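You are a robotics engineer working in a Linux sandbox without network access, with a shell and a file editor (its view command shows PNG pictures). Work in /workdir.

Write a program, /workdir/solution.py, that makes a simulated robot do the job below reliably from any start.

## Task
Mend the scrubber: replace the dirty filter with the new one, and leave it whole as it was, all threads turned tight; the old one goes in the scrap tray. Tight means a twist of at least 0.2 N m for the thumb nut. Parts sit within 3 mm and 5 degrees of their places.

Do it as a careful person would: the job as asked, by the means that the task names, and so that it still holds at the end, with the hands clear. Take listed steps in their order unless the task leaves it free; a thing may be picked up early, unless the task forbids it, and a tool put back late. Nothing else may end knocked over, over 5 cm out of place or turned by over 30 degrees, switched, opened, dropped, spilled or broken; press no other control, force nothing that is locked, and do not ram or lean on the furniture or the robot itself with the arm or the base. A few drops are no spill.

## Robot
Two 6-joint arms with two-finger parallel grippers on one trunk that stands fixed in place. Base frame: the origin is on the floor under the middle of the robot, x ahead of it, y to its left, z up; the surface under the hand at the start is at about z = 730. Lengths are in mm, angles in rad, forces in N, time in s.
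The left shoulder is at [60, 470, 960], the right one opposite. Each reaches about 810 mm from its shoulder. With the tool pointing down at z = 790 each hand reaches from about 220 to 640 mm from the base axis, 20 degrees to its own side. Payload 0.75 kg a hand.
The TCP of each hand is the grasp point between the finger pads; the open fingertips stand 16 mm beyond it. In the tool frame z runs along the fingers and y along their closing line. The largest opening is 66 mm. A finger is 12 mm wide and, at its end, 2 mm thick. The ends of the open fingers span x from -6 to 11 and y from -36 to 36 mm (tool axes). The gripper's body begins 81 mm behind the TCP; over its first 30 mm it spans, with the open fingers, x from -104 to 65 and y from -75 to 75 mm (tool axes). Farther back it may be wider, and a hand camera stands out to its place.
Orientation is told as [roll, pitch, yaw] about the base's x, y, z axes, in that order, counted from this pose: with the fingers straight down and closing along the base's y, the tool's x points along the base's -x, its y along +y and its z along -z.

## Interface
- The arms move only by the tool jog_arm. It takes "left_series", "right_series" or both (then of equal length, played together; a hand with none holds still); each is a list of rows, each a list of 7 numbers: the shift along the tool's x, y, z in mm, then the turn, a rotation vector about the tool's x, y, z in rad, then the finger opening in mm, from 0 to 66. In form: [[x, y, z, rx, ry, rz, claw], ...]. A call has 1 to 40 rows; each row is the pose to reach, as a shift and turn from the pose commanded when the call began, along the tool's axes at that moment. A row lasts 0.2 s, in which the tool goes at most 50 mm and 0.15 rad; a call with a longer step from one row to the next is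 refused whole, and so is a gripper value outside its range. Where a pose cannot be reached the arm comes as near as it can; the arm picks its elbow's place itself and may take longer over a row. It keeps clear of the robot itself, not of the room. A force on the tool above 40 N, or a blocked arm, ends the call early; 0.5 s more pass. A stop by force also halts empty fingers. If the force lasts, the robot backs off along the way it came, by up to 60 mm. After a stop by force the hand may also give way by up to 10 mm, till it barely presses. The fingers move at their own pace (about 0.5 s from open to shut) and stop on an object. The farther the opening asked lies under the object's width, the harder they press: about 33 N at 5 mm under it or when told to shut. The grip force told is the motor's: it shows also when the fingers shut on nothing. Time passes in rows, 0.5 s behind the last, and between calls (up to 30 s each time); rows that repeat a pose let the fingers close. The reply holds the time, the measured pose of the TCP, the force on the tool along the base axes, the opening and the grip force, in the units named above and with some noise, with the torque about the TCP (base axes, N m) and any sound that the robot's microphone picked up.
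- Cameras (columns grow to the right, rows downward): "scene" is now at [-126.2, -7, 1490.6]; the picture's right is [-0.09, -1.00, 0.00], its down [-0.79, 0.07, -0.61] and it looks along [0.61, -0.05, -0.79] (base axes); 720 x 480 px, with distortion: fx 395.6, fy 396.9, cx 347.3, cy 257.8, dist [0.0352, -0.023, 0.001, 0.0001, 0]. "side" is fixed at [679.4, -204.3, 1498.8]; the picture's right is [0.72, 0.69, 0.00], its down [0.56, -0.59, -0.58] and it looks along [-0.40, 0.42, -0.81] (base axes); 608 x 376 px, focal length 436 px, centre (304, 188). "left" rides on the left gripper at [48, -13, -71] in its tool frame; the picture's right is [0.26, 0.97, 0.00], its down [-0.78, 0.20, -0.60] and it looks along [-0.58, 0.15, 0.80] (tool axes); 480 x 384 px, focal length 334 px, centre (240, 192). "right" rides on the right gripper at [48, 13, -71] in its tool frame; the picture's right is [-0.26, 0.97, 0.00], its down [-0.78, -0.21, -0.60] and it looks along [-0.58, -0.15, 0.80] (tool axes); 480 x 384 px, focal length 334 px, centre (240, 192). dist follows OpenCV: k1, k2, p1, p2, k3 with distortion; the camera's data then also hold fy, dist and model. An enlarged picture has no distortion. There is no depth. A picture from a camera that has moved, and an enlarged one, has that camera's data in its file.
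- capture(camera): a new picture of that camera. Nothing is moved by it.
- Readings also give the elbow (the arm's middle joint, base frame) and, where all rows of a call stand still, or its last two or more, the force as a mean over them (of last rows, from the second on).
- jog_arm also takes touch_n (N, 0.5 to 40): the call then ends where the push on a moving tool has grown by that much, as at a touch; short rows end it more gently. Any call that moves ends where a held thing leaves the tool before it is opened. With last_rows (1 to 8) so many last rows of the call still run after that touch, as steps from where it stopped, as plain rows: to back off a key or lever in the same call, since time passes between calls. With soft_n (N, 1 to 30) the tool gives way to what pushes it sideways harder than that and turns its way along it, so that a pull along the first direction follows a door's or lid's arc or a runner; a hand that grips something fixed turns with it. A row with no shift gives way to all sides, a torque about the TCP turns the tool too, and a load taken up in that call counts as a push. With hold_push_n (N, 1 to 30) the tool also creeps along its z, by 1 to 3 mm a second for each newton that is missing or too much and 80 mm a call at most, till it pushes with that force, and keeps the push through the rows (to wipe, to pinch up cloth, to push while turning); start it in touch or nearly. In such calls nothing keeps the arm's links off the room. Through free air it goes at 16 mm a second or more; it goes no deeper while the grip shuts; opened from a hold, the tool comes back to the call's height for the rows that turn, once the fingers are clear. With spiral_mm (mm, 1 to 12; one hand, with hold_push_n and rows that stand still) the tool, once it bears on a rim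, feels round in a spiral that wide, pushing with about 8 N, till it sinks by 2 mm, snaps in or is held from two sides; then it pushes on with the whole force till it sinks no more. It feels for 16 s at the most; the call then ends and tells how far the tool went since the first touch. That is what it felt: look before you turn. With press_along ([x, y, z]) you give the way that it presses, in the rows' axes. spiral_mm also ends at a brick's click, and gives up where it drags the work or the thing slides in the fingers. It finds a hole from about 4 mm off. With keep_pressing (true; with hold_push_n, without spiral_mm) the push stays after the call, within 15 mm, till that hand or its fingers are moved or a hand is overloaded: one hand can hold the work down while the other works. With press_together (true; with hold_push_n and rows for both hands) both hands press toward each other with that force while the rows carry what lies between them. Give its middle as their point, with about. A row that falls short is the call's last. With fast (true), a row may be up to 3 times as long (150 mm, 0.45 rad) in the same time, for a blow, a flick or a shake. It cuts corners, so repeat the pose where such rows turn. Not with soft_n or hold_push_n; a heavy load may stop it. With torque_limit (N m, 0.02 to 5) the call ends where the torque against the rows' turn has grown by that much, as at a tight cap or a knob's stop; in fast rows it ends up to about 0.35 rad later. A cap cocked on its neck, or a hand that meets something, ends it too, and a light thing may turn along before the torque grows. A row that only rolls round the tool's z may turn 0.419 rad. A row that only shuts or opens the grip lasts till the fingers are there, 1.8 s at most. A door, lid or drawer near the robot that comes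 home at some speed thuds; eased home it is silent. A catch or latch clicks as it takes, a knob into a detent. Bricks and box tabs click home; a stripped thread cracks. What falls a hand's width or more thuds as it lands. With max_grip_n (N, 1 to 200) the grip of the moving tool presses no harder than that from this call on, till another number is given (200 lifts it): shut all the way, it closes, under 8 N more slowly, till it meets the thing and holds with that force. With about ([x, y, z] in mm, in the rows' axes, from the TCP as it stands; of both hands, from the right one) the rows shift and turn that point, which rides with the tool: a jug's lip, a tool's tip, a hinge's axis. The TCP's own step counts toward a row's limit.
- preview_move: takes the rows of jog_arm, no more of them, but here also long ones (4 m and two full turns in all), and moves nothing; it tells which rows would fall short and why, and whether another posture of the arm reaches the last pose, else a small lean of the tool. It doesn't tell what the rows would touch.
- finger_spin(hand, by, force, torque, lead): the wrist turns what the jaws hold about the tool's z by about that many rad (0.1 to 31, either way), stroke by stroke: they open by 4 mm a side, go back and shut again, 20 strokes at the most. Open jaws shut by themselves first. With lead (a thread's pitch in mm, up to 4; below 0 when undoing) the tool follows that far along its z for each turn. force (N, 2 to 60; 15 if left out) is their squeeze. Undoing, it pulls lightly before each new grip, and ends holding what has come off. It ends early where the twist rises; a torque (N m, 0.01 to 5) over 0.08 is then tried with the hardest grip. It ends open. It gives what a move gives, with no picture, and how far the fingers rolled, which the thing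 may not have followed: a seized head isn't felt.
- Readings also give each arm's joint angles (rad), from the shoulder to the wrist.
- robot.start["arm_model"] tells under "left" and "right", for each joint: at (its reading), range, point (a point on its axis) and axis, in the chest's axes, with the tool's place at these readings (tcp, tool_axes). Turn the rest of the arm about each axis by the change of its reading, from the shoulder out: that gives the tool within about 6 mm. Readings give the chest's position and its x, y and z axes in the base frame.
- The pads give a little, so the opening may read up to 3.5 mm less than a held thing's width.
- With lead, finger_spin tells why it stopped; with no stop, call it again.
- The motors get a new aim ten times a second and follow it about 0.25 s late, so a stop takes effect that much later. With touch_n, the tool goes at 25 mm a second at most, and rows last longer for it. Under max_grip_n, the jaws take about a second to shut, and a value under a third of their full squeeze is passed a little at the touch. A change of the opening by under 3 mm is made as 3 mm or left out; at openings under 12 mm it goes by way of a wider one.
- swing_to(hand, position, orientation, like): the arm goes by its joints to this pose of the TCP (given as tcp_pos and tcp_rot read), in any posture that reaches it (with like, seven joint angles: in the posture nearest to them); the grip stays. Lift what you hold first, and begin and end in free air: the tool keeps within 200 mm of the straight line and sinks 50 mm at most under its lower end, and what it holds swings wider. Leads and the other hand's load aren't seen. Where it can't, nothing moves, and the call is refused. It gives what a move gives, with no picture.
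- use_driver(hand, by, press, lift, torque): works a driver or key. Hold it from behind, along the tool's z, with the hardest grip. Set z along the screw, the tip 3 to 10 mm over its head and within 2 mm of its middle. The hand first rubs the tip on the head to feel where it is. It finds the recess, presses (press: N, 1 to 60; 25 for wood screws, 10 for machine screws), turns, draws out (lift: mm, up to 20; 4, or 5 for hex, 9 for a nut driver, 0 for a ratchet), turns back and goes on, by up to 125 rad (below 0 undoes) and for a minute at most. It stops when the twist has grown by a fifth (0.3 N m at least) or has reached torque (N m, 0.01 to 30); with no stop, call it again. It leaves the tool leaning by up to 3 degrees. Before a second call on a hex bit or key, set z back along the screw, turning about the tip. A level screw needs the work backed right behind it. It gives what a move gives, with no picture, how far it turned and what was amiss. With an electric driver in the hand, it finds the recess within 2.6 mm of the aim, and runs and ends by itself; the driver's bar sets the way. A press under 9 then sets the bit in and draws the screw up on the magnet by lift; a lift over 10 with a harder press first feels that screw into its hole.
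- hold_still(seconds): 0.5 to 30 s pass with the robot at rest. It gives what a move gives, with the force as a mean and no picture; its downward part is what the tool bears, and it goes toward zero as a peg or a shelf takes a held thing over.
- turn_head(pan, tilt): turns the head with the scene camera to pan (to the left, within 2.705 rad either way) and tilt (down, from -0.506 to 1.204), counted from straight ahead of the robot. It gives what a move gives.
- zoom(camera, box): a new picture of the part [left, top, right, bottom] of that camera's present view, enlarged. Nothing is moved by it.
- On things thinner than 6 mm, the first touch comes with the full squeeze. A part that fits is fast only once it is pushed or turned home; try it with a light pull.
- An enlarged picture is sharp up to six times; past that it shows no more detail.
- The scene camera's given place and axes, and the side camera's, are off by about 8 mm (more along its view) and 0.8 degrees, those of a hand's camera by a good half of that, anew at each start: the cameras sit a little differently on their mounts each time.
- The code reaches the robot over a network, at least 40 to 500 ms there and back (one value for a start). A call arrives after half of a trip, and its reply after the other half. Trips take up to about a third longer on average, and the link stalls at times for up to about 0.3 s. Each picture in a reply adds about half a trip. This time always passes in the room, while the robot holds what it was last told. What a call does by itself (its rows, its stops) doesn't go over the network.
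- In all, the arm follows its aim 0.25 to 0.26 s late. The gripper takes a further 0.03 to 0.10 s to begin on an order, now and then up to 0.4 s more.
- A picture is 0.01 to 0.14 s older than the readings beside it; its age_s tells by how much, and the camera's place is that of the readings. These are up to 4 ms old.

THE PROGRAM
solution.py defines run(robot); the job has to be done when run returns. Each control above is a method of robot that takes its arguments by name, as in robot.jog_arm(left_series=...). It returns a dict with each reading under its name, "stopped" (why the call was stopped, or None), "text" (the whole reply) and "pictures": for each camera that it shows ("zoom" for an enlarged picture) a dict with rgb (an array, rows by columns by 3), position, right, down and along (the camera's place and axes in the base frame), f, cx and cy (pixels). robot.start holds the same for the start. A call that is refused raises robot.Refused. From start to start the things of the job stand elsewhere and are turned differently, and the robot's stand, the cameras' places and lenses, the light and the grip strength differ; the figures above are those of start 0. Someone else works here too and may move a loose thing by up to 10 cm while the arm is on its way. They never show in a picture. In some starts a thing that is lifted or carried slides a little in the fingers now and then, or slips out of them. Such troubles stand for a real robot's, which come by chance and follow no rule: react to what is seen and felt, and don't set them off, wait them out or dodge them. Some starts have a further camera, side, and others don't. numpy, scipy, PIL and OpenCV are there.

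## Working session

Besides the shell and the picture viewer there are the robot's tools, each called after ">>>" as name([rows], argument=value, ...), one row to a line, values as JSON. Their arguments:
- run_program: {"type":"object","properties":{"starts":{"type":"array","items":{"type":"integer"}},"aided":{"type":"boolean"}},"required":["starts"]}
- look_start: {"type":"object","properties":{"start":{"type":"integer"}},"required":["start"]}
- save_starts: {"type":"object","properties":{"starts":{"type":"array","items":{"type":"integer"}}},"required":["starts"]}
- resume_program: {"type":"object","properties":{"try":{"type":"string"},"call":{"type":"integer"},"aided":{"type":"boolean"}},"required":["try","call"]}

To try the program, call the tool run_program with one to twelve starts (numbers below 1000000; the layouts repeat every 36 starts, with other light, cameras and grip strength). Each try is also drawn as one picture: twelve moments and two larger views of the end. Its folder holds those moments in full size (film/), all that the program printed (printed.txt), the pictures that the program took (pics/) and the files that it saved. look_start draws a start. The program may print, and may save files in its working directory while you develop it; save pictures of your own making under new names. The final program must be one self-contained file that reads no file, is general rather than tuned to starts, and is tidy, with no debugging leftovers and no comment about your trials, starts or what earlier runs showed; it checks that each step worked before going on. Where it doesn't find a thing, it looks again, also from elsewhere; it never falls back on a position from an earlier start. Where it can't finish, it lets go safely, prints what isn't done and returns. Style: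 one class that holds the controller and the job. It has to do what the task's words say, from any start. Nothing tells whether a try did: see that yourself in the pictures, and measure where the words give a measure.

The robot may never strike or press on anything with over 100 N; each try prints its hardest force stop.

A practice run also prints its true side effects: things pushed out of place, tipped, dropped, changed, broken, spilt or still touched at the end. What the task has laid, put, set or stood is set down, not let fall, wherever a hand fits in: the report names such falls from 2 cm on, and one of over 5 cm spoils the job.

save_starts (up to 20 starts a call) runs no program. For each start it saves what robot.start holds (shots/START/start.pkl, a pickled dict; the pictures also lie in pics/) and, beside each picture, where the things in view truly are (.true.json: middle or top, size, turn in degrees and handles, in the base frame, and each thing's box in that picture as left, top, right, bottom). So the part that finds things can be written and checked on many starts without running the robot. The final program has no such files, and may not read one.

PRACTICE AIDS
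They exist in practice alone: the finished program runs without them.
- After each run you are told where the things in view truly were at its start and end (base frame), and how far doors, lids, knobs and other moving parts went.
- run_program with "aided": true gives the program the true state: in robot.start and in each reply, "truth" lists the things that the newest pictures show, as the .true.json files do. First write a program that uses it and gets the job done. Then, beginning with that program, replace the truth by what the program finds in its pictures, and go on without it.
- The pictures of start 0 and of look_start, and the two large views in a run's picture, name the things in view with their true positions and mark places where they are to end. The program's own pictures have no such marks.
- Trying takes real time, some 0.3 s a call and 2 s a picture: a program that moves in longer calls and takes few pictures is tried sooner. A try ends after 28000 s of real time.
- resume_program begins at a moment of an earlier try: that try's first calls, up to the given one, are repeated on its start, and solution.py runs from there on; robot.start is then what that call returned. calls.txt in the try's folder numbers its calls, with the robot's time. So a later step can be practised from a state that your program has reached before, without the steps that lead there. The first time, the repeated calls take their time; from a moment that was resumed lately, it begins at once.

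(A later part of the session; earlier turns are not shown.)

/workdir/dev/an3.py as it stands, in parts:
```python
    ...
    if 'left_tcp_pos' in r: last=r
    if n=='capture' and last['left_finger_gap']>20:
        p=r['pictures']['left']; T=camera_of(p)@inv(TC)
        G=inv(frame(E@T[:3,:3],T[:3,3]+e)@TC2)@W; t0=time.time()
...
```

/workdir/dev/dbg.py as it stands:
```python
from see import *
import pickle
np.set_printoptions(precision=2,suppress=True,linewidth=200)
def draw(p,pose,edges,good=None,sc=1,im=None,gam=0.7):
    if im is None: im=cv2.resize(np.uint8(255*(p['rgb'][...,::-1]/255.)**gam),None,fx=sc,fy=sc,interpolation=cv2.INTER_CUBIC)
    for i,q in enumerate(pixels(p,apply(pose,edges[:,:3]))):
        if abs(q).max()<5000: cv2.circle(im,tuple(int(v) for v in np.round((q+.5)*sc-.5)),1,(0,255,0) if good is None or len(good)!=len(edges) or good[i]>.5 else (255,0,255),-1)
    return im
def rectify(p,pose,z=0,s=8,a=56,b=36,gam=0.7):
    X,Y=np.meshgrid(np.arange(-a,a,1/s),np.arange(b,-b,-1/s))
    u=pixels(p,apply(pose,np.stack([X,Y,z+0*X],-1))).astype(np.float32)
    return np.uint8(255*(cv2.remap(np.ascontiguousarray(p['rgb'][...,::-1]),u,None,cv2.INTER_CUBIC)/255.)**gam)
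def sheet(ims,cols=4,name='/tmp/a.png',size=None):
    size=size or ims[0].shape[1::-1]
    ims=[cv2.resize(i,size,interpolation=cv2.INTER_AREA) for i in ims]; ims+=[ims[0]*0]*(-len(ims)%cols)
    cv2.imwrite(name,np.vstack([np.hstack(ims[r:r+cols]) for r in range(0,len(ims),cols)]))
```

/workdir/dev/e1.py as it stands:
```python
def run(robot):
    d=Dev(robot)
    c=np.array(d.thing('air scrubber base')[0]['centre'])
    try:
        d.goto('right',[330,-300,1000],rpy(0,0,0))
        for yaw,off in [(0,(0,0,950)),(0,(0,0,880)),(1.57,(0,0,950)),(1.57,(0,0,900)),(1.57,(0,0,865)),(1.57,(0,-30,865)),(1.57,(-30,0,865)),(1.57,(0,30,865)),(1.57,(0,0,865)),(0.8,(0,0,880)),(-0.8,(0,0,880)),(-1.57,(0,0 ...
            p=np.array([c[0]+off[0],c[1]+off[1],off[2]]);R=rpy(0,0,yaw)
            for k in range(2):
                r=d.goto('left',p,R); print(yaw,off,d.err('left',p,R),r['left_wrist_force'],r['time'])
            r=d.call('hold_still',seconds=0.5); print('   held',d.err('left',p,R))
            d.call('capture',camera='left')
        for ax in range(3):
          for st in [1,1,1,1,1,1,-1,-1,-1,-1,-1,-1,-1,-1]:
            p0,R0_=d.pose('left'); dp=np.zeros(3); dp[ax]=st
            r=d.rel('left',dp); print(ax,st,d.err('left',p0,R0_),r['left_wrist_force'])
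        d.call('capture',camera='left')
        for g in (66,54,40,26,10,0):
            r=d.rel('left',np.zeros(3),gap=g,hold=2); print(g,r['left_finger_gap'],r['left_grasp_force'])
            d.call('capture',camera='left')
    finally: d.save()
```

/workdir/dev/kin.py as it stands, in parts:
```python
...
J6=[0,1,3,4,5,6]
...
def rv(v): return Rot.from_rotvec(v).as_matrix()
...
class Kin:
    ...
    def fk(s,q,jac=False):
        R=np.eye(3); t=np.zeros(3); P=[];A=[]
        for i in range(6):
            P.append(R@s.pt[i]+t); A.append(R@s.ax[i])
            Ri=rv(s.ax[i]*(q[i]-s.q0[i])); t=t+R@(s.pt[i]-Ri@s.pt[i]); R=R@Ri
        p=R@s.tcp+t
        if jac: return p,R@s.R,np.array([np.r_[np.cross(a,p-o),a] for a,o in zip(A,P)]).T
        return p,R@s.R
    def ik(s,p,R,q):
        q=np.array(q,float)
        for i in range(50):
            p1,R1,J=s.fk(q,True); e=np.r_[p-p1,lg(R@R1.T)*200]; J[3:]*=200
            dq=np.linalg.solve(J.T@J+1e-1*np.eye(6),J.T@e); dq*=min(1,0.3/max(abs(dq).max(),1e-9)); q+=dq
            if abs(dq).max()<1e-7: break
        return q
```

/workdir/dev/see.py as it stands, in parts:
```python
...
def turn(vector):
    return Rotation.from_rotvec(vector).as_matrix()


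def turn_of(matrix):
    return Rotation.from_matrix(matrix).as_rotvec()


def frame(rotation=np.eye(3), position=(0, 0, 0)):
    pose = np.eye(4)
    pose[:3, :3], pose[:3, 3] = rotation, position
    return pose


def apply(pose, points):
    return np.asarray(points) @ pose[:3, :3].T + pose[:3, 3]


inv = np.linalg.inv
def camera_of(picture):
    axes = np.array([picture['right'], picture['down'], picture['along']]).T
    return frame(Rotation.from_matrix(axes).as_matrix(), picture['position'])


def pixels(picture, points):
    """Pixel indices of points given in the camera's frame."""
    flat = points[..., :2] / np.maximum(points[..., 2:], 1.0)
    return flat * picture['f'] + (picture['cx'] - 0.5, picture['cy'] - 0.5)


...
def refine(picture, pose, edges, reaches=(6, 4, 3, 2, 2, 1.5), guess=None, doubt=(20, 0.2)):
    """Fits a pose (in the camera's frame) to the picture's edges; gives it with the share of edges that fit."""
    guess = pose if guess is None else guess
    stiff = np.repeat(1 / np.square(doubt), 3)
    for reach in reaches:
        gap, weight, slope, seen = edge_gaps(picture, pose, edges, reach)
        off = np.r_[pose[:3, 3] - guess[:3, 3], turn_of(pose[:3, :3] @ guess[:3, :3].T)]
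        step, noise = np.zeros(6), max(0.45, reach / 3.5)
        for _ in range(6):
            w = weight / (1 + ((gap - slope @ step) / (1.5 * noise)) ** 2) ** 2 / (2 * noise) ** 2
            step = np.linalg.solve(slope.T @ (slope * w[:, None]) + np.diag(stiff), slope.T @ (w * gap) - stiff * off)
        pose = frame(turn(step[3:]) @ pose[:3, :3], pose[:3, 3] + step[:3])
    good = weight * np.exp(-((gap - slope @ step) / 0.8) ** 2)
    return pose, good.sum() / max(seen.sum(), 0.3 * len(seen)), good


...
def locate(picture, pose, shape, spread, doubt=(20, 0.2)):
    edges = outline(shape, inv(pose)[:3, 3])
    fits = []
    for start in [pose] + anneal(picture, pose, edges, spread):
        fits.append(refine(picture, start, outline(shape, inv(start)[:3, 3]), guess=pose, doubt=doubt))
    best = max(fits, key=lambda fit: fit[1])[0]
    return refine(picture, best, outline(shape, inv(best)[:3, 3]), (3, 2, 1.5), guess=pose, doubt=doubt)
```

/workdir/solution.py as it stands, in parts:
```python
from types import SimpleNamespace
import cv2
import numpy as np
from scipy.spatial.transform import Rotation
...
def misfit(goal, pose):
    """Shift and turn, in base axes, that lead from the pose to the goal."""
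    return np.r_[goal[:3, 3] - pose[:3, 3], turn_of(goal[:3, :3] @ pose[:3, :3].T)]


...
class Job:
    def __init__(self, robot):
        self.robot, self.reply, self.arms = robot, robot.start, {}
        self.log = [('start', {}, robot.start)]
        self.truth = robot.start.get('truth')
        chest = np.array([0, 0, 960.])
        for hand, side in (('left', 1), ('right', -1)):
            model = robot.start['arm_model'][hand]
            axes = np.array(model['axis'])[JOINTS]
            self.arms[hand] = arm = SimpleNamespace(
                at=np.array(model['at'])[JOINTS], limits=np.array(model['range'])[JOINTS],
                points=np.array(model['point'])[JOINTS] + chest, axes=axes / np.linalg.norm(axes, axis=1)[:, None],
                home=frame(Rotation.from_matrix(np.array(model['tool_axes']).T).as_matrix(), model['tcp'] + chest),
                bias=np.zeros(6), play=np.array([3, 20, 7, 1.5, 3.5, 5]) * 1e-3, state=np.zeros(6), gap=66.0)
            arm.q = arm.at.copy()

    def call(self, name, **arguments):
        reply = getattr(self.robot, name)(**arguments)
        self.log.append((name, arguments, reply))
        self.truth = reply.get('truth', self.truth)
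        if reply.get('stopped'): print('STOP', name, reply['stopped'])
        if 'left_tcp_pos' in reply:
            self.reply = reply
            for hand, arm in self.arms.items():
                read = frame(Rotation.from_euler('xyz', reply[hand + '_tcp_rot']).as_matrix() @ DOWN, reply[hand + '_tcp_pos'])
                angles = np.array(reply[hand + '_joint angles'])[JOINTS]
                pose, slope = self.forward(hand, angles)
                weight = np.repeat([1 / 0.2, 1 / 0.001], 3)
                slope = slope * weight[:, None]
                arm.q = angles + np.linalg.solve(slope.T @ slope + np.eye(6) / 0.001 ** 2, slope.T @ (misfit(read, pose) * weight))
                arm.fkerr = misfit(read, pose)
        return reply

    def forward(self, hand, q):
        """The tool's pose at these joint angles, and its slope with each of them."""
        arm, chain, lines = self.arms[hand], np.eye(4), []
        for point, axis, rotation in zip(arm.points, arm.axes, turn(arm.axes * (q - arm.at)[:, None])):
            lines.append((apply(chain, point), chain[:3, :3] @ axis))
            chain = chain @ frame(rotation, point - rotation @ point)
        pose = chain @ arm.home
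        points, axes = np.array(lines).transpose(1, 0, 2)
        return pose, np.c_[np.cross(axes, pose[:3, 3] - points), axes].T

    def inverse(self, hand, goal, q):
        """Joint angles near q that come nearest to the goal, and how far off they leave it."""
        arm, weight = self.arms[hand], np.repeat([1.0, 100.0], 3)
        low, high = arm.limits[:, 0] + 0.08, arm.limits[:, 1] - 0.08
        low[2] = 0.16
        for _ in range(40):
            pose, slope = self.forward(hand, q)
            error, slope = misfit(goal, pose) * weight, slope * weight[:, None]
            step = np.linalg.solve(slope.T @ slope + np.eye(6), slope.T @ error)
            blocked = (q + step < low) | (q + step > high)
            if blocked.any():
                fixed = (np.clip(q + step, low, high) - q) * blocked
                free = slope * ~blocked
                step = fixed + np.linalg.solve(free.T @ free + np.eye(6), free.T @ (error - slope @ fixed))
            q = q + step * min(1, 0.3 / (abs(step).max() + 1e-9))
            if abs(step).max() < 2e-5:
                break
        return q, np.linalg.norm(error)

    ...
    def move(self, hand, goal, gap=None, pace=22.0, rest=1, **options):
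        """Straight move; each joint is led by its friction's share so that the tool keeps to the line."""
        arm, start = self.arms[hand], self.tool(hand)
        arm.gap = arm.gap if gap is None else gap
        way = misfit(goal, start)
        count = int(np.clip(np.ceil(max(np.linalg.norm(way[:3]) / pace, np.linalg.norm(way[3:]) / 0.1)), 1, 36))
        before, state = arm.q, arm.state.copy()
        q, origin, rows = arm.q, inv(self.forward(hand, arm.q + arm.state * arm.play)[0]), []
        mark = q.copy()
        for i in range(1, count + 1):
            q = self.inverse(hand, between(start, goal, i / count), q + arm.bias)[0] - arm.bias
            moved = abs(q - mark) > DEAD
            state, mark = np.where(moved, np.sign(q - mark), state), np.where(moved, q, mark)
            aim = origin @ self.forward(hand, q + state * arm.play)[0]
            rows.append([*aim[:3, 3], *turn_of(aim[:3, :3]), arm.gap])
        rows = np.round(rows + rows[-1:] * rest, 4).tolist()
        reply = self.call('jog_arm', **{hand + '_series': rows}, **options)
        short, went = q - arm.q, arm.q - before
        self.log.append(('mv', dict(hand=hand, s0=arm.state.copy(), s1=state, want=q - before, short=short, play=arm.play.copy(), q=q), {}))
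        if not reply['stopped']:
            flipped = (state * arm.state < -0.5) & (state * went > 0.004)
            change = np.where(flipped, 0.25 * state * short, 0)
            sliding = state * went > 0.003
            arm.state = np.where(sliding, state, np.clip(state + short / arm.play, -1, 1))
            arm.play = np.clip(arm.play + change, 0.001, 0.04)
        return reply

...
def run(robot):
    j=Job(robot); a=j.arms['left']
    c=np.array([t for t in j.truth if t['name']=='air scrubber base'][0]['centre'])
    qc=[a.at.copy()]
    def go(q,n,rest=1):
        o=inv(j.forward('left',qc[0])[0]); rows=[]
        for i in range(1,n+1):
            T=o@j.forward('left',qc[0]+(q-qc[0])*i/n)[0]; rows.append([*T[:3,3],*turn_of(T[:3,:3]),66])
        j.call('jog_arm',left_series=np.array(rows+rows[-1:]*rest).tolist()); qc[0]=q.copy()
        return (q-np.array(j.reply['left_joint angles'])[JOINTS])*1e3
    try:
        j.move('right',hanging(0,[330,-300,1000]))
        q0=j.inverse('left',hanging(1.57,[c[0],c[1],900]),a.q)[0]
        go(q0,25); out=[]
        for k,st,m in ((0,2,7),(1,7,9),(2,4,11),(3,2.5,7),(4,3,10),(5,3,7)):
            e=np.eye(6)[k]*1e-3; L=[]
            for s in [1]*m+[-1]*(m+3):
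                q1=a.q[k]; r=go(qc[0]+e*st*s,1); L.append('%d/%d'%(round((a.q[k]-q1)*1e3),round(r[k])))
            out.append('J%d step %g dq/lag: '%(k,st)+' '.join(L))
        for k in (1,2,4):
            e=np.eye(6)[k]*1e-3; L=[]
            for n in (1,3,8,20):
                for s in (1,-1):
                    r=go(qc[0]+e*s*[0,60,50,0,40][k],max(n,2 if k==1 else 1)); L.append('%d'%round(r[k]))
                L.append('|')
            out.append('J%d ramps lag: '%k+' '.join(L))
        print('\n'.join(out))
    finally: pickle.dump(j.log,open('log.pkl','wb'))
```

```bash
cd /workdir/dev; python3 - <<'EOF'
s=open('see.py').read()
s=s.replace("""    return pose, good.sum() / max(seen.sum(), 0.3 * len(seen)), good
""","""    return SimpleNamespace(pose=pose, share=good.sum() / max(seen.sum(), 0.3 * len(seen)), good=good, edges=edges,
                           firmness=slope.T @ (slope * w[:, None]))
""")
s=s.replace("best = max(fits, key=lambda fit: fit[1])[0]","best = max(fits, key=lambda fit: fit.share).pose")
s="from types import SimpleNamespace\n\n"+s
open('see.py','w').write(s)
EOF
cat > ctl.py <<'EOF'


DOWN = np.diag([-1.0, 1.0, -1.0])
JOINTS = [0, 1, 3, 4, 5, 6]
DEAD = np.array([0.6, 1.5, 2.0, 1.5, 1.5, 2.5]) * 1e-3

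NUT_SOLID = (12.7, 12.7, 12.7)
def stack(layers, nuts=()):
    """The scrubber with so many layers on its base; the origin lies midway between the studs' tips."""
    tops = [-64, -46, -24, -8][:layers + 1]
    solids = [(0, 56, 38, 4, -92, -88)] + [(0, 46, 27, 4, a, b) for a, b in zip([-88] + tops, tops)]
    marks = [(0, 23, 23, 23, -8)] if layers == 3 else []
    for x in (-36, 36):
        if x in nuts:
            solids.append((x, 12.7, 12.7, 12.7, -4, 5))
            marks.append((x, 3.3, 3.3, 3.3, 5))
        else:
            solids.append((x, 3, 3, 3, tops[-1], -1))
    return dict(solids=solids, marks=marks)


def level(yaw, position=(0, 0, 0)):
    return frame(turn([0, 0, yaw]), position)


def shift(x=0.0, y=0.0, z=0.0):
    return frame(position=(x, y, z))


def hanging(yaw, position):
    return frame(turn([0, 0, yaw]) @ DOWN, position)


def misfit(goal, pose):
    """Shift and turn, in base axes, that lead from the pose to the goal."""
    return np.r_[goal[:3, 3] - pose[:3, 3], turn_of(goal[:3, :3] @ pose[:3, :3].T)]


def nudged(pose, step):
    return frame(turn(step[3:]) @ pose[:3, :3], pose[:3, 3] + step[:3])


def finger_corners(gap, side, back):
    """The four corners of a finger's cross section, so far behind its tip (tool frame)."""
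    inner, outer = gap / 2 + 0.092 * back, gap / 2 + 2.2 + 0.42 * back
    return np.array([(x, side * y, 16.3 - back) for x in (-1.64 - 0.343 * back, 8.08 + 0.206 * back) for y in (inner, outer)])


def finger_edges(gap):
    """The fingers' outline as their camera sees it, with the background on the left of each tangent."""
    rows = []
    for side in (-1, 1):
        tip = finger_corners(gap, side, 0)
        for a, b, n in ((finger_corners(gap, side, 32)[0], tip[0], 20), (tip[0], tip[2], 10), (tip[3], finger_corners(gap, side, 16)[3], 16)):
            rows += [[*(a + (b - a) * t), *(side * (b - a) / np.linalg.norm(b - a))] for t in np.linspace(0.12, 0.9, n)]
    return np.array(rows)


class Job:
    def __init__(self, robot):
        self.robot, self.reply, self.arms = robot, robot.start, {}
        self.log = [('start', {}, robot.start)]
        self.truth = robot.start.get('truth')
        chest = np.array([0, 0, 960.])
        for hand, side in (('left', 1), ('right', -1)):
            model = robot.start['arm_model'][hand]
            axes = np.array(model['axis'])[JOINTS]
            mount = np.array([[0.256 * side, -0.776, -0.577], [0.967, 0.2055 * side, 0.153 * side], [0, -0.597, 0.803]])
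            mount = frame(Rotation.from_matrix(mount).as_matrix(), (48, -12.8 * side, -71))
            self.arms[hand] = arm = SimpleNamespace(
                at=np.array(model['at'])[JOINTS], limits=np.array(model['range'])[JOINTS],
                points=np.array(model['point'])[JOINTS] + chest, axes=axes / np.linalg.norm(axes, axis=1)[:, None],
                home=frame(Rotation.from_matrix(np.array(model['tool_axes']).T).as_matrix(), model['tcp'] + chest),
                bias=np.zeros(6), play=np.array([2.5, 20, 5, 2.5, 4, 3]) * 1e-3, state=np.zeros(6), gap=66.0,
                told_mount=mount, mount=mount, views=[])
            arm.q = arm.at.copy()

    def call(self, name, **arguments):
        reply = getattr(self.robot, name)(**arguments)
        self.log.append((name, arguments, reply))
        self.truth = reply.get('truth', self.truth)
        if reply.get('stopped'): print('STOP', name, reply['stopped'])
        if 'left_tcp_pos' in reply:
            self.reply = reply
            for hand, arm in self.arms.items():
                read = frame(Rotation.from_euler('xyz', reply[hand + '_tcp_rot']).as_matrix() @ DOWN, reply[hand + '_tcp_pos'])
                arm.q = self.joints_for(hand, read, np.array(reply[hand + '_joint angles'])[JOINTS], 0.001)
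        return reply

    def joints_for(self, hand, read, angles, doubt):
        pose, slope = self.forward(hand, angles)
        weight = np.repeat([1 / 0.2, 1 / 0.001], 3)
        slope = slope * weight[:, None]
        return angles + np.linalg.solve(slope.T @ slope + np.eye(6) / doubt ** 2, slope.T @ (misfit(read, pose) * weight))

    def forward(self, hand, q):
        """The tool's pose at these joint angles, and its slope with each of them."""
        arm, chain, lines = self.arms[hand], np.eye(4), []
        for point, axis, rotation in zip(arm.points, arm.axes, turn(arm.axes * (q - arm.at)[:, None])):
            lines.append((apply(chain, point), chain[:3, :3] @ axis))
            chain = chain @ frame(rotation, point - rotation @ point)
        pose = chain @ arm.home
        points, axes = np.array(lines).transpose(1, 0, 2)
        return pose, np.c_[np.cross(axes, pose[:3, 3] - points), axes].T

    def inverse(self, hand, goal, q):
        """Joint angles near q that come nearest to the goal, and how far off they leave it."""
        arm, weight = self.arms[hand], np.repeat([1.0, 100.0], 3)
        low, high = arm.limits[:, 0] + 0.08, arm.limits[:, 1] - 0.08
        low[2] = 0.16
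        for _ in range(40):
            pose, slope = self.forward(hand, q)
            error, slope = misfit(goal, pose) * weight, slope * weight[:, None]
            step = np.linalg.solve(slope.T @ slope + np.eye(6), slope.T @ error)
            blocked = (q + step < low) | (q + step > high)
            if blocked.any():
                fixed = (np.clip(q + step, low, high) - q) * blocked
                free = slope * ~blocked
                step = fixed + np.linalg.solve(free.T @ free + np.eye(6), free.T @ (error - slope @ fixed))
            q = q + step * min(1, 0.3 / (abs(step).max() + 1e-9))
            if abs(step).max() < 2e-5:
                break
        return q, np.linalg.norm(error)

    def tool(self, hand):
        arm = self.arms[hand]
        return self.forward(hand, arm.q + arm.bias)[0]

    def play_rows(self, hand, aims, **options):
        """Sends aims (poses from the present command), split where they are too far apart for a row."""
        poses = [np.eye(4)]
        for aim in aims:
            start, way = poses[-1], misfit(aim, poses[-1])
            count = int(max(np.linalg.norm(way[:3]) / 45, np.linalg.norm(way[3:]) / 0.14)) + 1
            poses += [nudged(start, way * (i + 1) / count) for i in range(count)]
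        for i in range(0, len(poses) - 1, 40):
            part = [inv(poses[i]) @ pose for pose in poses[i + 1:i + 41]]
            rows = np.round([[*p[:3, 3], *turn_of(p[:3, :3]), self.arms[hand].gap] for p in part], 4).tolist()
            reply = self.call('jog_arm', **{hand + '_series': rows}, **options)
            if reply['stopped']:
                break
        return reply

    def move(self, hand, goal, gap=None, pace=22.0, rest=1, **options):
        """Straight move; each joint is led by its friction's share so that the tool keeps to the line."""
        arm, start = self.arms[hand], self.tool(hand)
        arm.gap = arm.gap if gap is None else gap
        way = misfit(goal, start)
        count = int(max(np.linalg.norm(way[:3]) / pace, np.linalg.norm(way[3:]) / 0.12)) + 1
        before, state = arm.q, arm.state.copy()
        q, origin, aims = arm.q, inv(self.forward(hand, arm.q + arm.state * arm.play)[0]), []
        mark = q.copy()
        for i in range(1, count + 1):
            q = self.inverse(hand, nudged(start, way * i / count), q + arm.bias)[0] - arm.bias
            moved = abs(q - mark) > DEAD
            state, mark = np.where(moved, np.sign(q - mark), state), np.where(moved, q, mark)
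            aims.append(origin @ self.forward(hand, q + state * arm.play)[0])
        reply = self.play_rows(hand, aims + aims[-1:] * rest, **options)
        short, went = q - arm.q, arm.q - before
        self.log.append(('mv', dict(hand=hand, s0=arm.state.copy(), s1=state, want=q - before, short=short, q=q), {}))
        arm.state = np.where(state * went > 0.003, state, np.clip(state + short / arm.play, -1, 1))
        return reply

    def settle(self, hand, goal, across=1.0, height=1.5, angle=0.015, tries=6, **options):
        for i in range(tries):
            off = misfit(goal, self.tool(hand))
            if np.hypot(*off[:2]) < across and abs(off[2]) < height and abs(off[3:]).max() < angle:
                break
            self.move(hand, goal, **options)
        off = misfit(goal, self.tool(hand))
        print('settle', i, np.round(off[:3], 1), np.round(off[3:] * 1e3))

    def grip(self, hand, gap, **options):
        self.arms[hand].gap = gap
        return self.play_rows(hand, [np.eye(4)] * 2, **options)

    def snap(self, hand):
        """A picture of a hand's camera, with the joint angles at it and the fingers masked."""
        arm, picture = self.arms[hand], dict(self.call('capture', camera=hand)['pictures'][hand])
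        picture['q'] = self.joints_for(hand, camera_of(picture) @ inv(arm.told_mount), arm.q, 0.002)
        picture['gap'] = self.reply[hand + '_finger_gap']
        mask = np.zeros(picture['rgb'].shape[:2], np.uint8)
        for side in (-1, 1):
            corners = np.vstack([finger_corners(picture['gap'], side, back) for back in (0, 60)])
            cv2.fillConvexPoly(mask, cv2.convexHull(pixels(picture, apply(inv(arm.mount), corners)).astype(np.int32)), 1)
        picture['mask'] = cv2.dilate(mask, np.ones((7, 7), np.uint8)) > 0
        return picture

    def eye(self, hand, picture):
        arm = self.arms[hand]
        return self.forward(hand, picture['q'] + arm.bias)[0] @ arm.mount

    def calibrate_camera(self, hand, picture, gap=66.0):
        """Finds how the hand's camera sits on its mount from the outline of the black fingers."""
        arm, edges = self.arms[hand], finger_edges(gap)
        grey = np.sqrt(picture['rgb'].astype(np.float32).max(2))
        dark = dict(picture, rgb=np.repeat(np.clip(grey, 0, 10.5)[..., None] * 24, 3, 2))
        rng, best, spread = np.random.default_rng(0), np.zeros((1, 3)), np.array([4.5, 3.5, 5.0])
        for blur in (10, 7, 5, 3.5, 2.5, 1.5):
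            soft = cv2.GaussianBlur(dark['rgb'][..., 0], (0, 0), blur / 1.5)
            offsets = best[rng.integers(len(best), size=2500)] + rng.normal(size=(2500, 3)) * (spread if blur == 10 else blur / 5)
            points = (edges[:, :3] - arm.told_mount[:3, 3] - offsets[:, None]) @ arm.told_mount[:3, :3]
            uv = pixels(picture, points)
            along = pixels(picture, points + 0.1 * edges[:, 3:] @ arm.told_mount[:3, :3]) - uv
            normal = along[..., ::-1] * (1, -1) / np.linalg.norm(along, axis=2, keepdims=True) * blur
            a, b = (cv2.remap(soft, (uv + k * normal).astype(np.float32), None, cv2.INTER_LINEAR, borderMode=cv2.BORDER_REPLICATE) for k in (-1, 1))
            best = offsets[np.argsort(-(b - a).mean(1))[:40]]
        guess = inv(frame(arm.told_mount[:3, :3], arm.told_mount[:3, 3] + best[0]))
        fit = refine(dark, guess, edges, (4, 3, 2, 2), doubt=(5, 0.006))
        arm.mount = arm.finger_mount = inv(fit.pose)
        return fit

    def look_at_scrubber(self, hand, shape, spread):
        arm, picture = self.arms[hand], self.snap(hand)
        guess = inv(self.eye(hand, picture)) @ self.scrubber
        fit = locate(picture, guess, shape, spread)
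        self.log.append(('fit', dict(fit=vars(fit), pic={k: v for k, v in picture.items() if k not in ('soft', 'field')}), {}))
        print('look %.2f' % fit.share, np.round(misfit(self.eye(hand, picture) @ fit.pose, self.scrubber) * [1, 1, 1, 57.3, 57.3, 57.3], 1))
        if fit.share > 0.5:
            noise = inv(fit.firmness + np.eye(6) * 1e-3) * 4 + np.diag(np.repeat([0.4, 0.003], 3) ** 2)
            arm.views.append((picture['q'], fit.pose, np.linalg.cholesky(inv(noise)).T))
            self.calibrate_arm(hand)
        return fit

    def calibrate_arm(self, hand):
        """Fits the joints' offsets, the camera's mount and the scrubber's place to all views of the scrubber."""
        arm = self.arms[hand]

        def unpack(x):
            return x[:6], nudged(arm.finger_mount, x[6:12]), nudged(self.surveyed, np.r_[x[12:15], 0, 0, x[15]])

        def residuals(x):
            bias, mount, scrubber = unpack(x)
            rows = [weight @ misfit(seen, inv(self.forward(hand, q + bias)[0] @ mount) @ scrubber) for q, seen, weight in arm.views]
            return np.concatenate(rows + [x / doubts])

        doubts = np.array([0.02, 0.04, 0.08, 0.08, 0.08, 0.1, 0.4, 0.4, 0.4, 0.005, 0.005, 0.005, 12, 12, 5, 0.03])
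        best = least_squares(residuals, np.zeros(16), x_scale=doubts, loss='soft_l1', f_scale=2.0)
        arm.bias, arm.mount, self.scrubber = unpack(best.x)
        print('cal', np.round(best.x[:6] * 1e3), np.round(best.x[6:9], 1), np.round(best.x[9:12] * 1e3), np.round(best.x[12:15], 1), '%.1f' % np.degrees(best.x[15]), 'cost %.1f' % best.cost)
EOF
cat > e4.py <<'EOF'
import pickle
from scipy.optimize import least_squares
np.set_printoptions(precision=1,suppress=True,linewidth=200)
def tr(j,n): return [(t['centre'],t['yaw'],t['tilt']) for t in j.truth if t['name']==n]
def run(robot):
    j=Job(robot); a=j.arms['left']; h='left'
    c=np.array(tr(j,'air scrubber base')[0][0])
    j.scrubber=j.surveyed=level(np.pi/2,[c[0],c[1],831])
    try:
        for hh in j.arms: print('fingers',j.calibrate_camera(hh,robot.start['pictures'][hh]).share, misfit(j.arms[hh].mount,j.arms[hh].told_mount))
        j.move('right',hanging(0,[330,-300,1000]))
        S=stack(3,(-36,36)); sp=[12,12,6,.05,.05,.07]
        for yaw,back,z in ((0.0,55,930),(-1.0,50,900),(0.9,30,900),(-1.57,25,870)):
            p=j.scrubber[:3,3]-back*np.array([np.cos(yaw),np.sin(yaw),0]); p[2]=z
            j.move(h,hanging(yaw,p)); j.look_at_scrubber(h,S,sp); sp=[3,3,3,.02,.02,.02]
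        for x in (-36,):
            nut=lambda z: j.scrubber@shift(x,0,z)@hanging(-np.pi/2-0.6,(0,0,0))
            j.move(h,nut(35),gap=40); j.settle(h,nut(35)); j.look_at_scrubber(h,S,sp)
            j.settle(h,nut(11.5),pace=6); j.look_at_scrubber(h,S,sp); j.settle(h,nut(11.5))
            for k in range(3):
                r=j.call('finger_spin',hand=h,by=-31,lead=-1.0,force=30)
                print(r['text'].replace('\n',' | ')); print(misfit(j.tool(h),nut(11.5)),tr(j,'thumb nut'))
                j.call('capture',camera=h); print(tr(j,'thumb nut'))
                if j.reply['left_grasp_force']>3: break
            j.call('zoom',camera='side',box=[200,100,400,300])
    finally: pickle.dump(j.log,open('log.pkl','wb'))
EOF
cat see.py ctl.py e4.py > ../solution.py; cat > t1.py <<'EOF'
exec(open('see.py').read()+open('ctl.py').read())
import dbg,pickle
out=[]
for i in range(36):
    st=pickle.load(open(f'../shots/{i}/start.pkl','rb')); j=Job(SimpleNamespace(start=st))
    for h in j.arms:
        f=j.calibrate_camera(h,st['pictures'][h]); out.append(np.r_[f.share,misfit(j.arms[h].mount,j.arms[h].told_mount)*[1,1,1,100,100,100]])
out=np.array(out); print(out[:10]); print(np.sort(out[:,0])[:10], out.std(0), abs(out).max(0))
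EOF
python3 t1.py
```

```text
[[ 0.96  3.21 -4.87 -2.03 -0.09  0.09  0.16]
 [ 0.93 -2.03 -0.94 -3.93  0.41 -0.16 -0.14]
 [ 0.87 -2.3  -0.34  2.06  0.34 -0.29 -0.23]
 [ 0.86 -1.28 -1.47  3.3   0.07  0.13 -0.04]
 [ 0.87 -3.83 -0.1  -3.56 -0.63  0.04 -0.05]
 [ 0.85  6.8   0.45 -2.4   0.06  0.09  0.33]
 [ 0.93 -3.22  3.25 -0.29 -0.07 -0.18 -0.48]
 [ 0.81 -6.03 -4.08 10.42  0.07  0.22  0.81]
 [ 0.93 -1.81 -2.22 -5.3   0.55 -0.1  -0.21]
 [ 0.87  0.34 -1.35 -5.9  -0.05  0.14 -0.42]]
[0.74 0.77 0.77 0.77 0.77 0.78 0.79 0.79 0.79 0.8 ] [0.05 3.62 2.55 4.51 0.32 0.15 0.38] [ 0.97  8.47  6.41 13.01  0.82  0.45  0.88]
```

>>> run_program(starts=[3], aided=true)

```text
start 3: the program ran to its end; ended at 88 s after 28 calls; force stops 0; side effects: af nut1 is still touched; picture: runs/007_start3/film.png
truly, at the start (base frame, mm): filter middle [490.0, -89.0, 748.0], turned 74.0 degrees; carbon cartridge middle [430.0, 35.0, 796.0], turned -90.0 degrees; scrubber fan middle [430.0, 35.0, 815.0], turned -90.0 degrees; thumb nut middle [430.0, 71.0, 829.0], turned -90.0 degrees; thumb nut middle [430.0, -1.0, 829.0], turned -90.0 degrees; dirty filter middle [430.0, 35.0, 776.0], turned -90.0 degrees; scrap top [450.0, 200.0, 743.0], turned -90.0 degrees; pump spray bottle middle [340.0, 317.0, 785.0], turned -90.0 degrees; scrap tray middle [450.0, 200.0, 751.0], turned -90.0 degrees; adhesive cap middle [272.0, 315.0, 742.0], turned -90.0 degrees; air scrubber base middle [430.0, 35.0, 785.0], turned -90.0 degrees; bed adhesive stick middle [340.0, 383.0, 773.0], turned -90.0 degrees; spray cap middle [272.0, 375.0, 743.0], turned -90.0 degrees; air scrubber project board middle [495.0, 35.0, 737.0], turned -90.0 degrees; cleaning caddy middle [375.0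, -321.0, 747.0], turned -90.0 degrees; yellow cloth middle [479.0, 415.0, 756.0], its own corners [[490.0, 419.0, 735.0], [581.0, 361.0, 772.0], [542.0, 378.0, 764.0], [406.0, 457.0, 731.0]], 22% lying open
truly, at the end (base frame, mm): filter middle [490.0, -89.0, 748.0], turned 74.0 degrees; carbon cartridge middle [430.0, 35.0, 796.0], turned -90.0 degrees; scrubber fan middle [430.0, 35.0, 815.0], turned -90.0 degrees; thumb nut middle [430.0, 71.0, 829.0], turned -90.0 degrees; thumb nut middle [430.0, -1.0, 830.0], turned 26.0 degrees; dirty filter middle [430.0, 35.0, 776.0], turned -90.0 degrees; scrap top [450.0, 200.0, 743.0], turned -90.0 degrees; air scrubber base middle [430.0, 35.0, 785.0], turned -90.0 degrees; air scrubber project board middle [495.0, 35.0, 737.0], turned -90.0 degrees; scrap tray middle [450.0, 200.0, 751.0], turned -90.0 degrees; scrubber leaflet middle [674.0, 35.0, 872.0], turned -90.0 degrees; cleaning caddy middle [375.0, -321.0, 747.0], turned -90.0 degrees; round dusting brush middle [552.0, -265.0, 773.0], turned -90.0 degrees; pump spray bottle middle [340.0, 317.0, 785.0], turned -90.0 degrees; motor lead plug middle [438.0, -507.0, 735.0], turned -90.0 degrees; adhesive cap middle [272.0, 315.0, 742.0], turned -90.0 degrees
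fingers 0.9291888443889487 [-3.2  3.2 -0.3 -0.  -0.  -0. ]
fingers 0.8089856929218802 [-6.  -4.1 10.4  0.   0.   0. ]
look 0.79 [-2.1 -2.2 -0.7 -1.2  1.3 -2.3]
cal [  5.   2.  -2. -30.   4.  42.] [ 0. -0. -0.] [-0. -0. -0.] [ 2.5  4.  -0. ] -0.3 cost 0.3
look 0.78 [-1.   0.2  0.1 -0.1  0.3 -0. ]
cal [  7.   5.  -9. -32.   5.  49.] [-0.  0.  0.] [-3.  2. -0.] [2.7 3.1 0.5] 0.0 cost 0.7
look 0.75 [-0.4  0.   0.   0.2 -0.1  0. ]
cal [  6.   3.  -7. -30.   3.  45.] [-0.1 -0.   0. ] [-4.  3.  0.] [2.7 3.3 1.1] -0.1 cost 1.1
look 0.74 [ 0.2  0.1  0.4  0.1  0.3 -0. ]
cal [  5.   3.  -5. -31.   1.  45.] [-0.2 -0.1  0. ] [-5.  3.  1.] [3.  3.2 0.8] -0.2 cost 2.0
settle 5 [ -0.6  -0.1 -19.4] [27. 19. -0.]
look 0.65 [ 0.4 -0.   0.   0.1 -0.3  0.1]
cal [  6.   4.  -7. -31.   2.  49.] [-0.1 -0.1  0. ] [-4.  3.  1.] [2.7 2.8 1. ] 0.0 cost 2.5
settle 5 [ 0.1  0.  -2. ] [ 6.  5. -2.]
look 0.64 [ 0.1  0.2  0.1  0.1 -0.   0.1]
cal [  7.   3.  -6. -30.   2.  51.] [-0.1 -0.2  0. ] [-4.  3.  1.] [2.6 2.7 1. ] 0.1 cost 2.8
settle 1 [-0.8  0.5 -1. ] [ 8.  5. -2.]
STOP finger_spin the arm has no room for the strokes
time: 86.9 | left_tcp_pos: [428.8, 3.8, 840.0] | left_tcp_rot: [0.033, -0.01, 2.157] | left_wrist_force: [7.5, -10.1, 1.7] | left_moment: [0.18, 0.05, -0.05] | left_finger_gap: 24.8 | left_grasp_force: 32.9 | left_joint angles: [0.89, 1.131, 0.0, 0.419, 0.033, 1.602, 3.049] | left_elbow: [247.2, 239.0, 1034.1] | right_tcp_pos: [330.1, -301.2, 1005.0] | right_tcp_rot: [0.018, -0.009, -0.002] | right_wrist_force: [0.0, -0.4, -0.5] | right_moment: [0.04, -0.07, 0.0] | right_finger_gap: 66.0 | right_grasp_force: 0.0 | right_joint angles: [0.553, -0.126, 0.0, 1.901, 0.01, 1.351, 0.552] | right_elbow: [77.9, -459.1, 1264.8] | chest position: [0.1, 0.0, 959.7] | chest axes: [[1.0, 0.0, 0.0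], [0.0, 1.0, 0.0001], [0.0, -0.0001, 1.0]] | head pan, tilt: [-0.262, 0.934] | fingers rolled: -2.059 | strokes: 6 | stopped: the arm has no room for the strokes
[-1.8  3.2 -3.6  0.  -0.   2.8] [([430.0, 71.0, 829.0], -90.0, 0), ([430.0, -1.0, 830.0], 26.0, 0)]
[([430.0, 71.0, 829.0], -90.0, 0), ([430.0, -1.0, 830.0], 26.0, 0)]
```

```bash
cd /workdir; cat runs/007_start3/printed.txt | sed 's/  */ /g' | cut -c1-1200 | head -30
```

```text
fingers 0.9291888443889487 [-3.2 3.2 -0.3 -0. -0. -0. ]
fingers 0.8089856929218802 [-6. -4.1 10.4 0. 0. 0. ]
look 0.79 [-2.1 -2.2 -0.7 -1.2 1.3 -2.3]
cal [ 5. 2. -2. -30. 4. 42.] [ 0. -0. -0.] [-0. -0. -0.] [ 2.5 4. -0. ] -0.3 cost 0.3
look 0.78 [-1. 0.2 0.1 -0.1 0.3 -0. ]
cal [ 7. 5. -9. -32. 5. 49.] [-0. 0. 0.] [-3. 2. -0.] [2.7 3.1 0.5] 0.0 cost 0.7
look 0.75 [-0.4 0. 0. 0.2 -0.1 0. ]
cal [ 6. 3. -7. -30. 3. 45.] [-0.1 -0. 0. ] [-4. 3. 0.] [2.7 3.3 1.1] -0.1 cost 1.1
look 0.74 [ 0.2 0.1 0.4 0.1 0.3 -0. ]
cal [ 5. 3. -5. -31. 1. 45.] [-0.2 -0.1 0. ] [-5. 3. 1.] [3. 3.2 0.8] -0.2 cost 2.0
settle 5 [ -0.6 -0.1 -19.4] [27. 19. -0.]
look 0.65 [ 0.4 -0. 0. 0.1 -0.3 0.1]
cal [ 6. 4. -7. -31. 2. 49.] [-0.1 -0.1 0. ] [-4. 3. 1.] [2.7 2.8 1. ] 0.0 cost 2.5
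settle 5 [ 0.1 0. -2. ] [ 6. 5. -2.]
look 0.64 [ 0.1 0.2 0.1 0.1 -0. 0.1]
cal [ 7. 3. -6. -30. 2. 51.] [-0.1 -0.2 0. ] [-4. 3. 1.] [2.6 2.7 1. ] 0.1 cost 2.8
settle 1 [-0.8 0.5 -1. ] [ 8. 5. -2.]
STOP finger_spin the arm has no room for the strokes
time: 86.9 | left_tcp_pos: [428.8, 3.8, 840.0] | left_tcp_rot: [0.033, -0.01, 2.157] | left_wrist_force: [7.5, -10.1, 1.7] | left_moment: [0.18, 0.05, -0.05] | left_finger_gap: 24.8 | left_grasp_force: 32.9 | left_joint angles: [0.89, 1.131, 0.0, 0.419, 0.033, 1.602, 3.049] | left_elbow: [247.2, 239.0, 1034.1] | right_tcp_pos: [330.1, -301.2, 1005.0] | right_tcp_rot: [0.018, -0.009, -0.002] | right_wrist_force: [0.0, -0.4, -0.5] | right_moment: [0.04, -0.07, 0.0] | right_finger_gap: 66.0 | right_grasp_force: 0.0 | right_joint angles: [0.553, -0.126, 0.0, 1.901, 0.01, 1.351, 0.552] | right_elbow: [77.9, -459.1, 1264.8] | chest position: [0.1, 0.0, 959.7] | chest axes: [[1.0, 0.0, 0.0], [0.0, 1.0, 0.0001], [0.0, -0.0001, 1.0]] | head pan, tilt: [-0.262, 0.934] | fingers rolled: -2.059 | strokes: 6 | stopped: the arm has no room for the strokes
[-1.8 3.2 -3.6 0. -0. 2.8] [([430.0, 71.0, 829.0], -90.0, 0), ([430.0, -1.0, 830.0], 26.0, 0)]
[([430.0, 71.0, 829.0], -90.0, 0), ([430.0, -1.0, 830.0], 26.0, 0)]
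```

```bash
cd /workdir/dev; tail -8 ../runs/007_start3/calls.txt; cat > an4.py <<'EOF'
import pickle,sys,numpy as np
np.set_printoptions(precision=0,suppress=True,linewidth=200)
log=pickle.load(open(sys.argv[1],'rb'))
for n,k,r in log:
    if n=='jog_arm': last=r
    if n=='mv' and k['hand']=='left': print(last['time'],'el %.2f'%k['q'][2],'s0',np.round(k['s0']*10),'s1',np.round(k['s1']*10),'want',k['want']*1e3,'short',k['short']*1e3,last['left_wrist_force'], [l for l in last['text'].split('\n') if not l.startswith(('left','right','time','chest','head'))])
EOF
python3 an4.py ../runs/007_start3/log.pkl | sed 's/\.//g; s/  */ /g'
```

```text
21 37.0 s jog_arm
22 38.1 s jog_arm
23 39.2 s jog_arm
24 39.4 s capture
25 41.1 s jog_arm
26 86.9 s finger_spin
27 87.1 s capture
28 87.4 s zoom
62 el 095 s0 [0 0 0 0 0 0] s1 [ 10 10 -10 10 10 10] want [ 68 566 -394 2 -185 69] short [ -1 -17 8 0 -6 2] [-65, 82, -18] []
95 el 115 s0 [ 10 10 -10 10 -4 10] s1 [-10 -10 10 10 -10 -10] want [ -105 -72 206 30 -152 -1139] short [-1 2 -2 -5 -4 -8] [64, -74, 01] []
142 el 061 s0 [-10 -10 10 10 -10 -10] s1 [ 10 10 -10 -10 10 10] want [ 63 293 -540 -3 246 1950] short [ 2 9 -21 7 6 10] [-78, 98, -10] []
199 el 096 s0 [ 10 10 -10 -10 10 10] s1 [-10 -10 10 10 -10 -10] want [ -78 -123 331 5 -213 -2538] short [ 2 -2 1 -11 5 -3] [71, -83, -06] []
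234 el 016 s0 [-10 -10 10 10 -10 -10] s1 [ 10 10 -10 -10 10 10] want [ 70 338 -797 -10 432 1033] short [ -3 49 -138 8 67 6] [-17, 37, -01] []
243 el 032 s0 [ 10 10 -10 -10 10 10] s1 [-10 10 10 10 -10 10] want [ -3 49 14 8 -49 6] short [ -3 46 35 5 -54 1] [-34, 44, 03] []
257 el 032 s0 [-10 10 10 10 -10 10] s1 [-10 10 10 10 -10 10] want [ -3 46 35 5 -54 1] short [ -1 -15 23 1 -4 -1] [13, -24, 10] []
268 el 032 s0 [-10 10 10 10 -10 7] s1 [-10 -10 10 10 -10 7] want [ -1 -15 23 1 -4 -1] short [ -1 -15 77 2 -37 -1] [-10, 20, -07] []
281 el 032 s0 [-10 -10 10 10 -10 4] s1 [-10 -10 10 10 -10 4] want [ -1 -15 77 2 -37 -1] short [ -1 9 -57 1 28 -0] [-05, 10, -15] []
292 el 016 s0 [-10 -10 10 10 -10 3] s1 [-10 10 -10 10 10 3] want [ -0 9 -208 1 144 -0] short [ -1 41 -153 -1 77 -1] [-02, 07, -21] []
305 el 032 s0 [-10 10 -10 6 10 1] s1 [-10 10 10 6 -10 1] want [ -1 41 -2 -1 -39 -1] short [ 2 20 26 -3 -12 1] [08, -11, 18] []
337 el 039 s0 [ -3 10 10 -4 -10 4] s1 [ 10 10 10 -10 -10 4] want [ 2 20 105 -3 -96 1] short [ 3 5 -5 1 3 3] [18, -23, 22] []
348 el 039 s0 [ 10 10 10 -10 -10 10] s1 [ 10 10 -10 -10 10 10] want [ 3 5 -5 1 3 3] short [ 2 9 -32 1 18 3] [79, -74, 70] []
359 el 039 s0 [ 10 10 -10 -6 10 10] s1 [ 10 10 -10 -6 10 10] want [ 2 9 -32 1 18 3] short [ -3 -5 26 1 -20 -2] [-65, 89, -12] []
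370 el 039 s0 [ 10 10 -10 -2 10 10] s1 [-10 -10 10 -2 -10 10] want [ -3 -5 26 1 -20 -2] short [ 3 4 -18 0 13 3] [26, -25, -14] []
381 el 039 s0 [-10 -10 10 -0 -10 10] s1 [ 10 10 -10 -0 10 10] want [ 3 4 -18 0 13 3] short [ -4 5 -10 -1 5 -3] [01, 09, 12] []
392 el 039 s0 [ 10 10 -10 -3 10 10] s1 [-10 10 -10 -3 10 -10] want [ -4 5 -10 -1 5 -3] short [-0 4 -2 -0 0 -2] [-67, 73, -08] []
411 el 039 s0 [-10 10 -10 -4 10 -10] s1 [-10 10 -10 -4 10 -10] want [-0 4 -2 -0 1 -2] short [ 1 -3 9 -1 -1 -1] [-70, 81, 13] []
```

View /workdir/runs/007_start3/film.png

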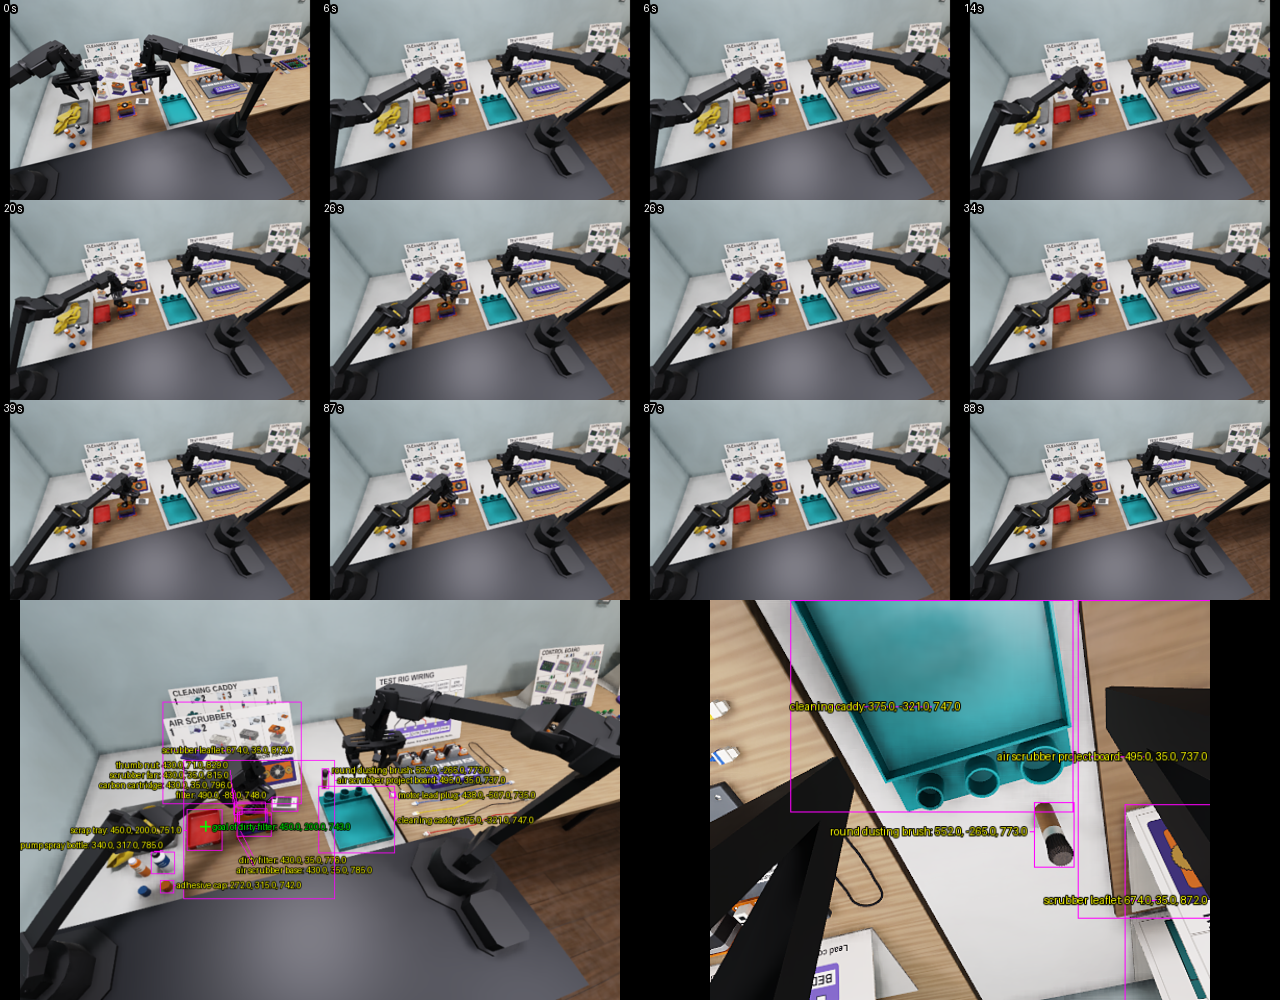

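```bash
cd /workdir/dev; cat > an5.py <<'EOF'
import pickle,sys
from kin import *
np.set_printoptions(precision=2,suppress=True,linewidth=200)
for f in sys.argv[1:]:
    log=pickle.load(open(f,'rb'))
    st=log[0][2]; K=Kin(st['arm_model']['left'])
    qc=K.q0.copy(); pc,Rc=K.fk(qc); X=[];Y=[];Js=[]
    for n,k,r in log[1:]:
        if 'left_tcp_pos' not in r: continue
        if n=='jog_arm' and 'left_series' in k:
            row=np.array(k['left_series'][-1]); pc=pc+Rc@row[:3]; Rc=Rc@rv(row[3:6]); qc=K.ik(pc,Rc,qc)
        q=np.array(r['left_joint angles'])[J6]; p,R,J=K.fk(q,True); J[:3]/=1000
        X.append(qc-q); Y.append(np.r_[r.get('left_mean force',r['left_wrist_force']),r['left_moment']]); Js.append(J)
    X=np.array(X)[3:];Y=np.array(Y)[3:];J=Js[10]
    u=-J[:3,0]/np.linalg.norm(J[:3,0]); rad=np.cross(u,[0,0,1]); B=np.array([rad,u,[0,0,1]]); Y=np.c_[Y[:,:3]@B.T,Y[:,3:]@B.T]
    A=np.c_[X*100,np.ones(len(X))]; W=np.linalg.lstsq(A,Y,rcond=None)[0]
    print(f,'mean force' in log[-1][2]['text']);print(W.T); print('res',(A@W-Y).std(0),'sd',Y.std(0)); print(np.r_[B@J[:3],B@J[3:]])
EOF
python3 an5.py ../runs/006_start1/log.pkl ../runs/006_start3/log.pkl; python3 -c "
import pickle
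log=pickle.load(open('../runs/006_start1/log.pkl','rb')); print(log[-1][2]['text'])"
```

```text
../runs/006_start1/log.pkl False
[[ 0.54 -1.85  3.39  1.5   3.36 -0.92 -3.76]
 [ 1.06 -0.04 -0.03  0.06  0.01 -0.22  0.03]
 [ 0.91  0.56  0.84  0.77  0.29 -0.22 -0.12]
 [ 0.01 -0.    0.01  0.    0.02  0.02  0.  ]
 [ 0.06 -0.01 -0.04  0.09 -0.08 -0.03 -0.05]
 [-0.04  0.   -0.   -0.01  0.   -0.02  0.01]]
res [2.22 0.52 0.81 0.03 0.11 0.02] sd [3.84 0.53 1.08 0.04 0.11 0.02]
[[ 0.   -0.06 -0.28 -0.   -0.2   0.  ]
 [-0.5   0.    0.   -0.19  0.   -0.  ]
 [ 0.   -0.5  -0.29 -0.    0.   -0.  ]
 [ 0.    0.    0.   -0.96  0.    0.  ]
 [ 0.    1.    1.    0.    1.   -0.01]
 [-1.    0.   -0.    0.27  0.01  1.  ]]
../runs/006_start3/log.pkl False
[[-3.42 -2.85  6.14  5.19 12.53  3.32 -4.16]
 [ 0.59 -0.03 -0.14  0.32 -0.02 -0.09  0.11]
 [-1.    0.31  1.57  0.61  2.4   0.64 -0.12]
 [-0.04 -0.   -0.    0.01 -0.    0.03 -0.  ]
 [-0.01 -0.    0.04  0.1   0.07  0.08 -0.  ]
 [-0.02 -0.   -0.01 -0.02 -0.01 -0.01  0.  ]]
res [4.88 0.46 1.2  0.03 0.11 0.02] sd [6.81 0.47 1.43 0.03 0.12 0.02]
[[-0.   -0.06 -0.2  -0.   -0.2  -0.  ]
 [-0.57  0.    0.   -0.2   0.   -0.  ]
 [ 0.   -0.57 -0.3  -0.    0.    0.  ]
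 [ 0.    0.    0.   -1.    0.    0.  ]
 [ 0.    1.    1.    0.    1.   -0.  ]
 [-1.    0.    0.    0.01  0.    1.  ]]
time: 216.5
left_tcp_pos: [436.9, 134.9, 906.2]
left_tcp_rot: [-0.02, 0.005, 1.564]
left_wrist_force: [1.6, -1.3, 0.2]
left_moment: [0.07, 0.16, -0.01]
left_finger_gap: 66.0
left_grasp_force: 0.0
left_joint angles: [0.731, 0.564, 0.0, 1.264, -0.01, 1.295, 2.297]
left_elbow: [217.1, 328.9, 1181.7]
right_tcp_pos: [328.9, -304.5, 1006.7]
right_tcp_rot: [0.019, -0.009, 0.0]
right_wrist_force: [-0.3, -0.1, -0.5]
right_moment: [0.01, 0.0, 0.01]
right_finger_gap: 66.0
right_grasp_force: 0.0
right_joint angles: [0.545, -0.136, 0.0, 1.906, 0.012, 1.356, 0.541]
right_elbow: [75.1, -461.1, 1265.0]
left joints allow a turn about the tool's z of: [5.236, -0.698]
chest position: [0.2, 0.0, 959.8]
chest axes: [[1.0, 0.0, 0.0], [0.0, 1.0, 0.0], [0.0, 0.0, 1.0]]
head pan, tilt: [-0.052, 0.801]
```

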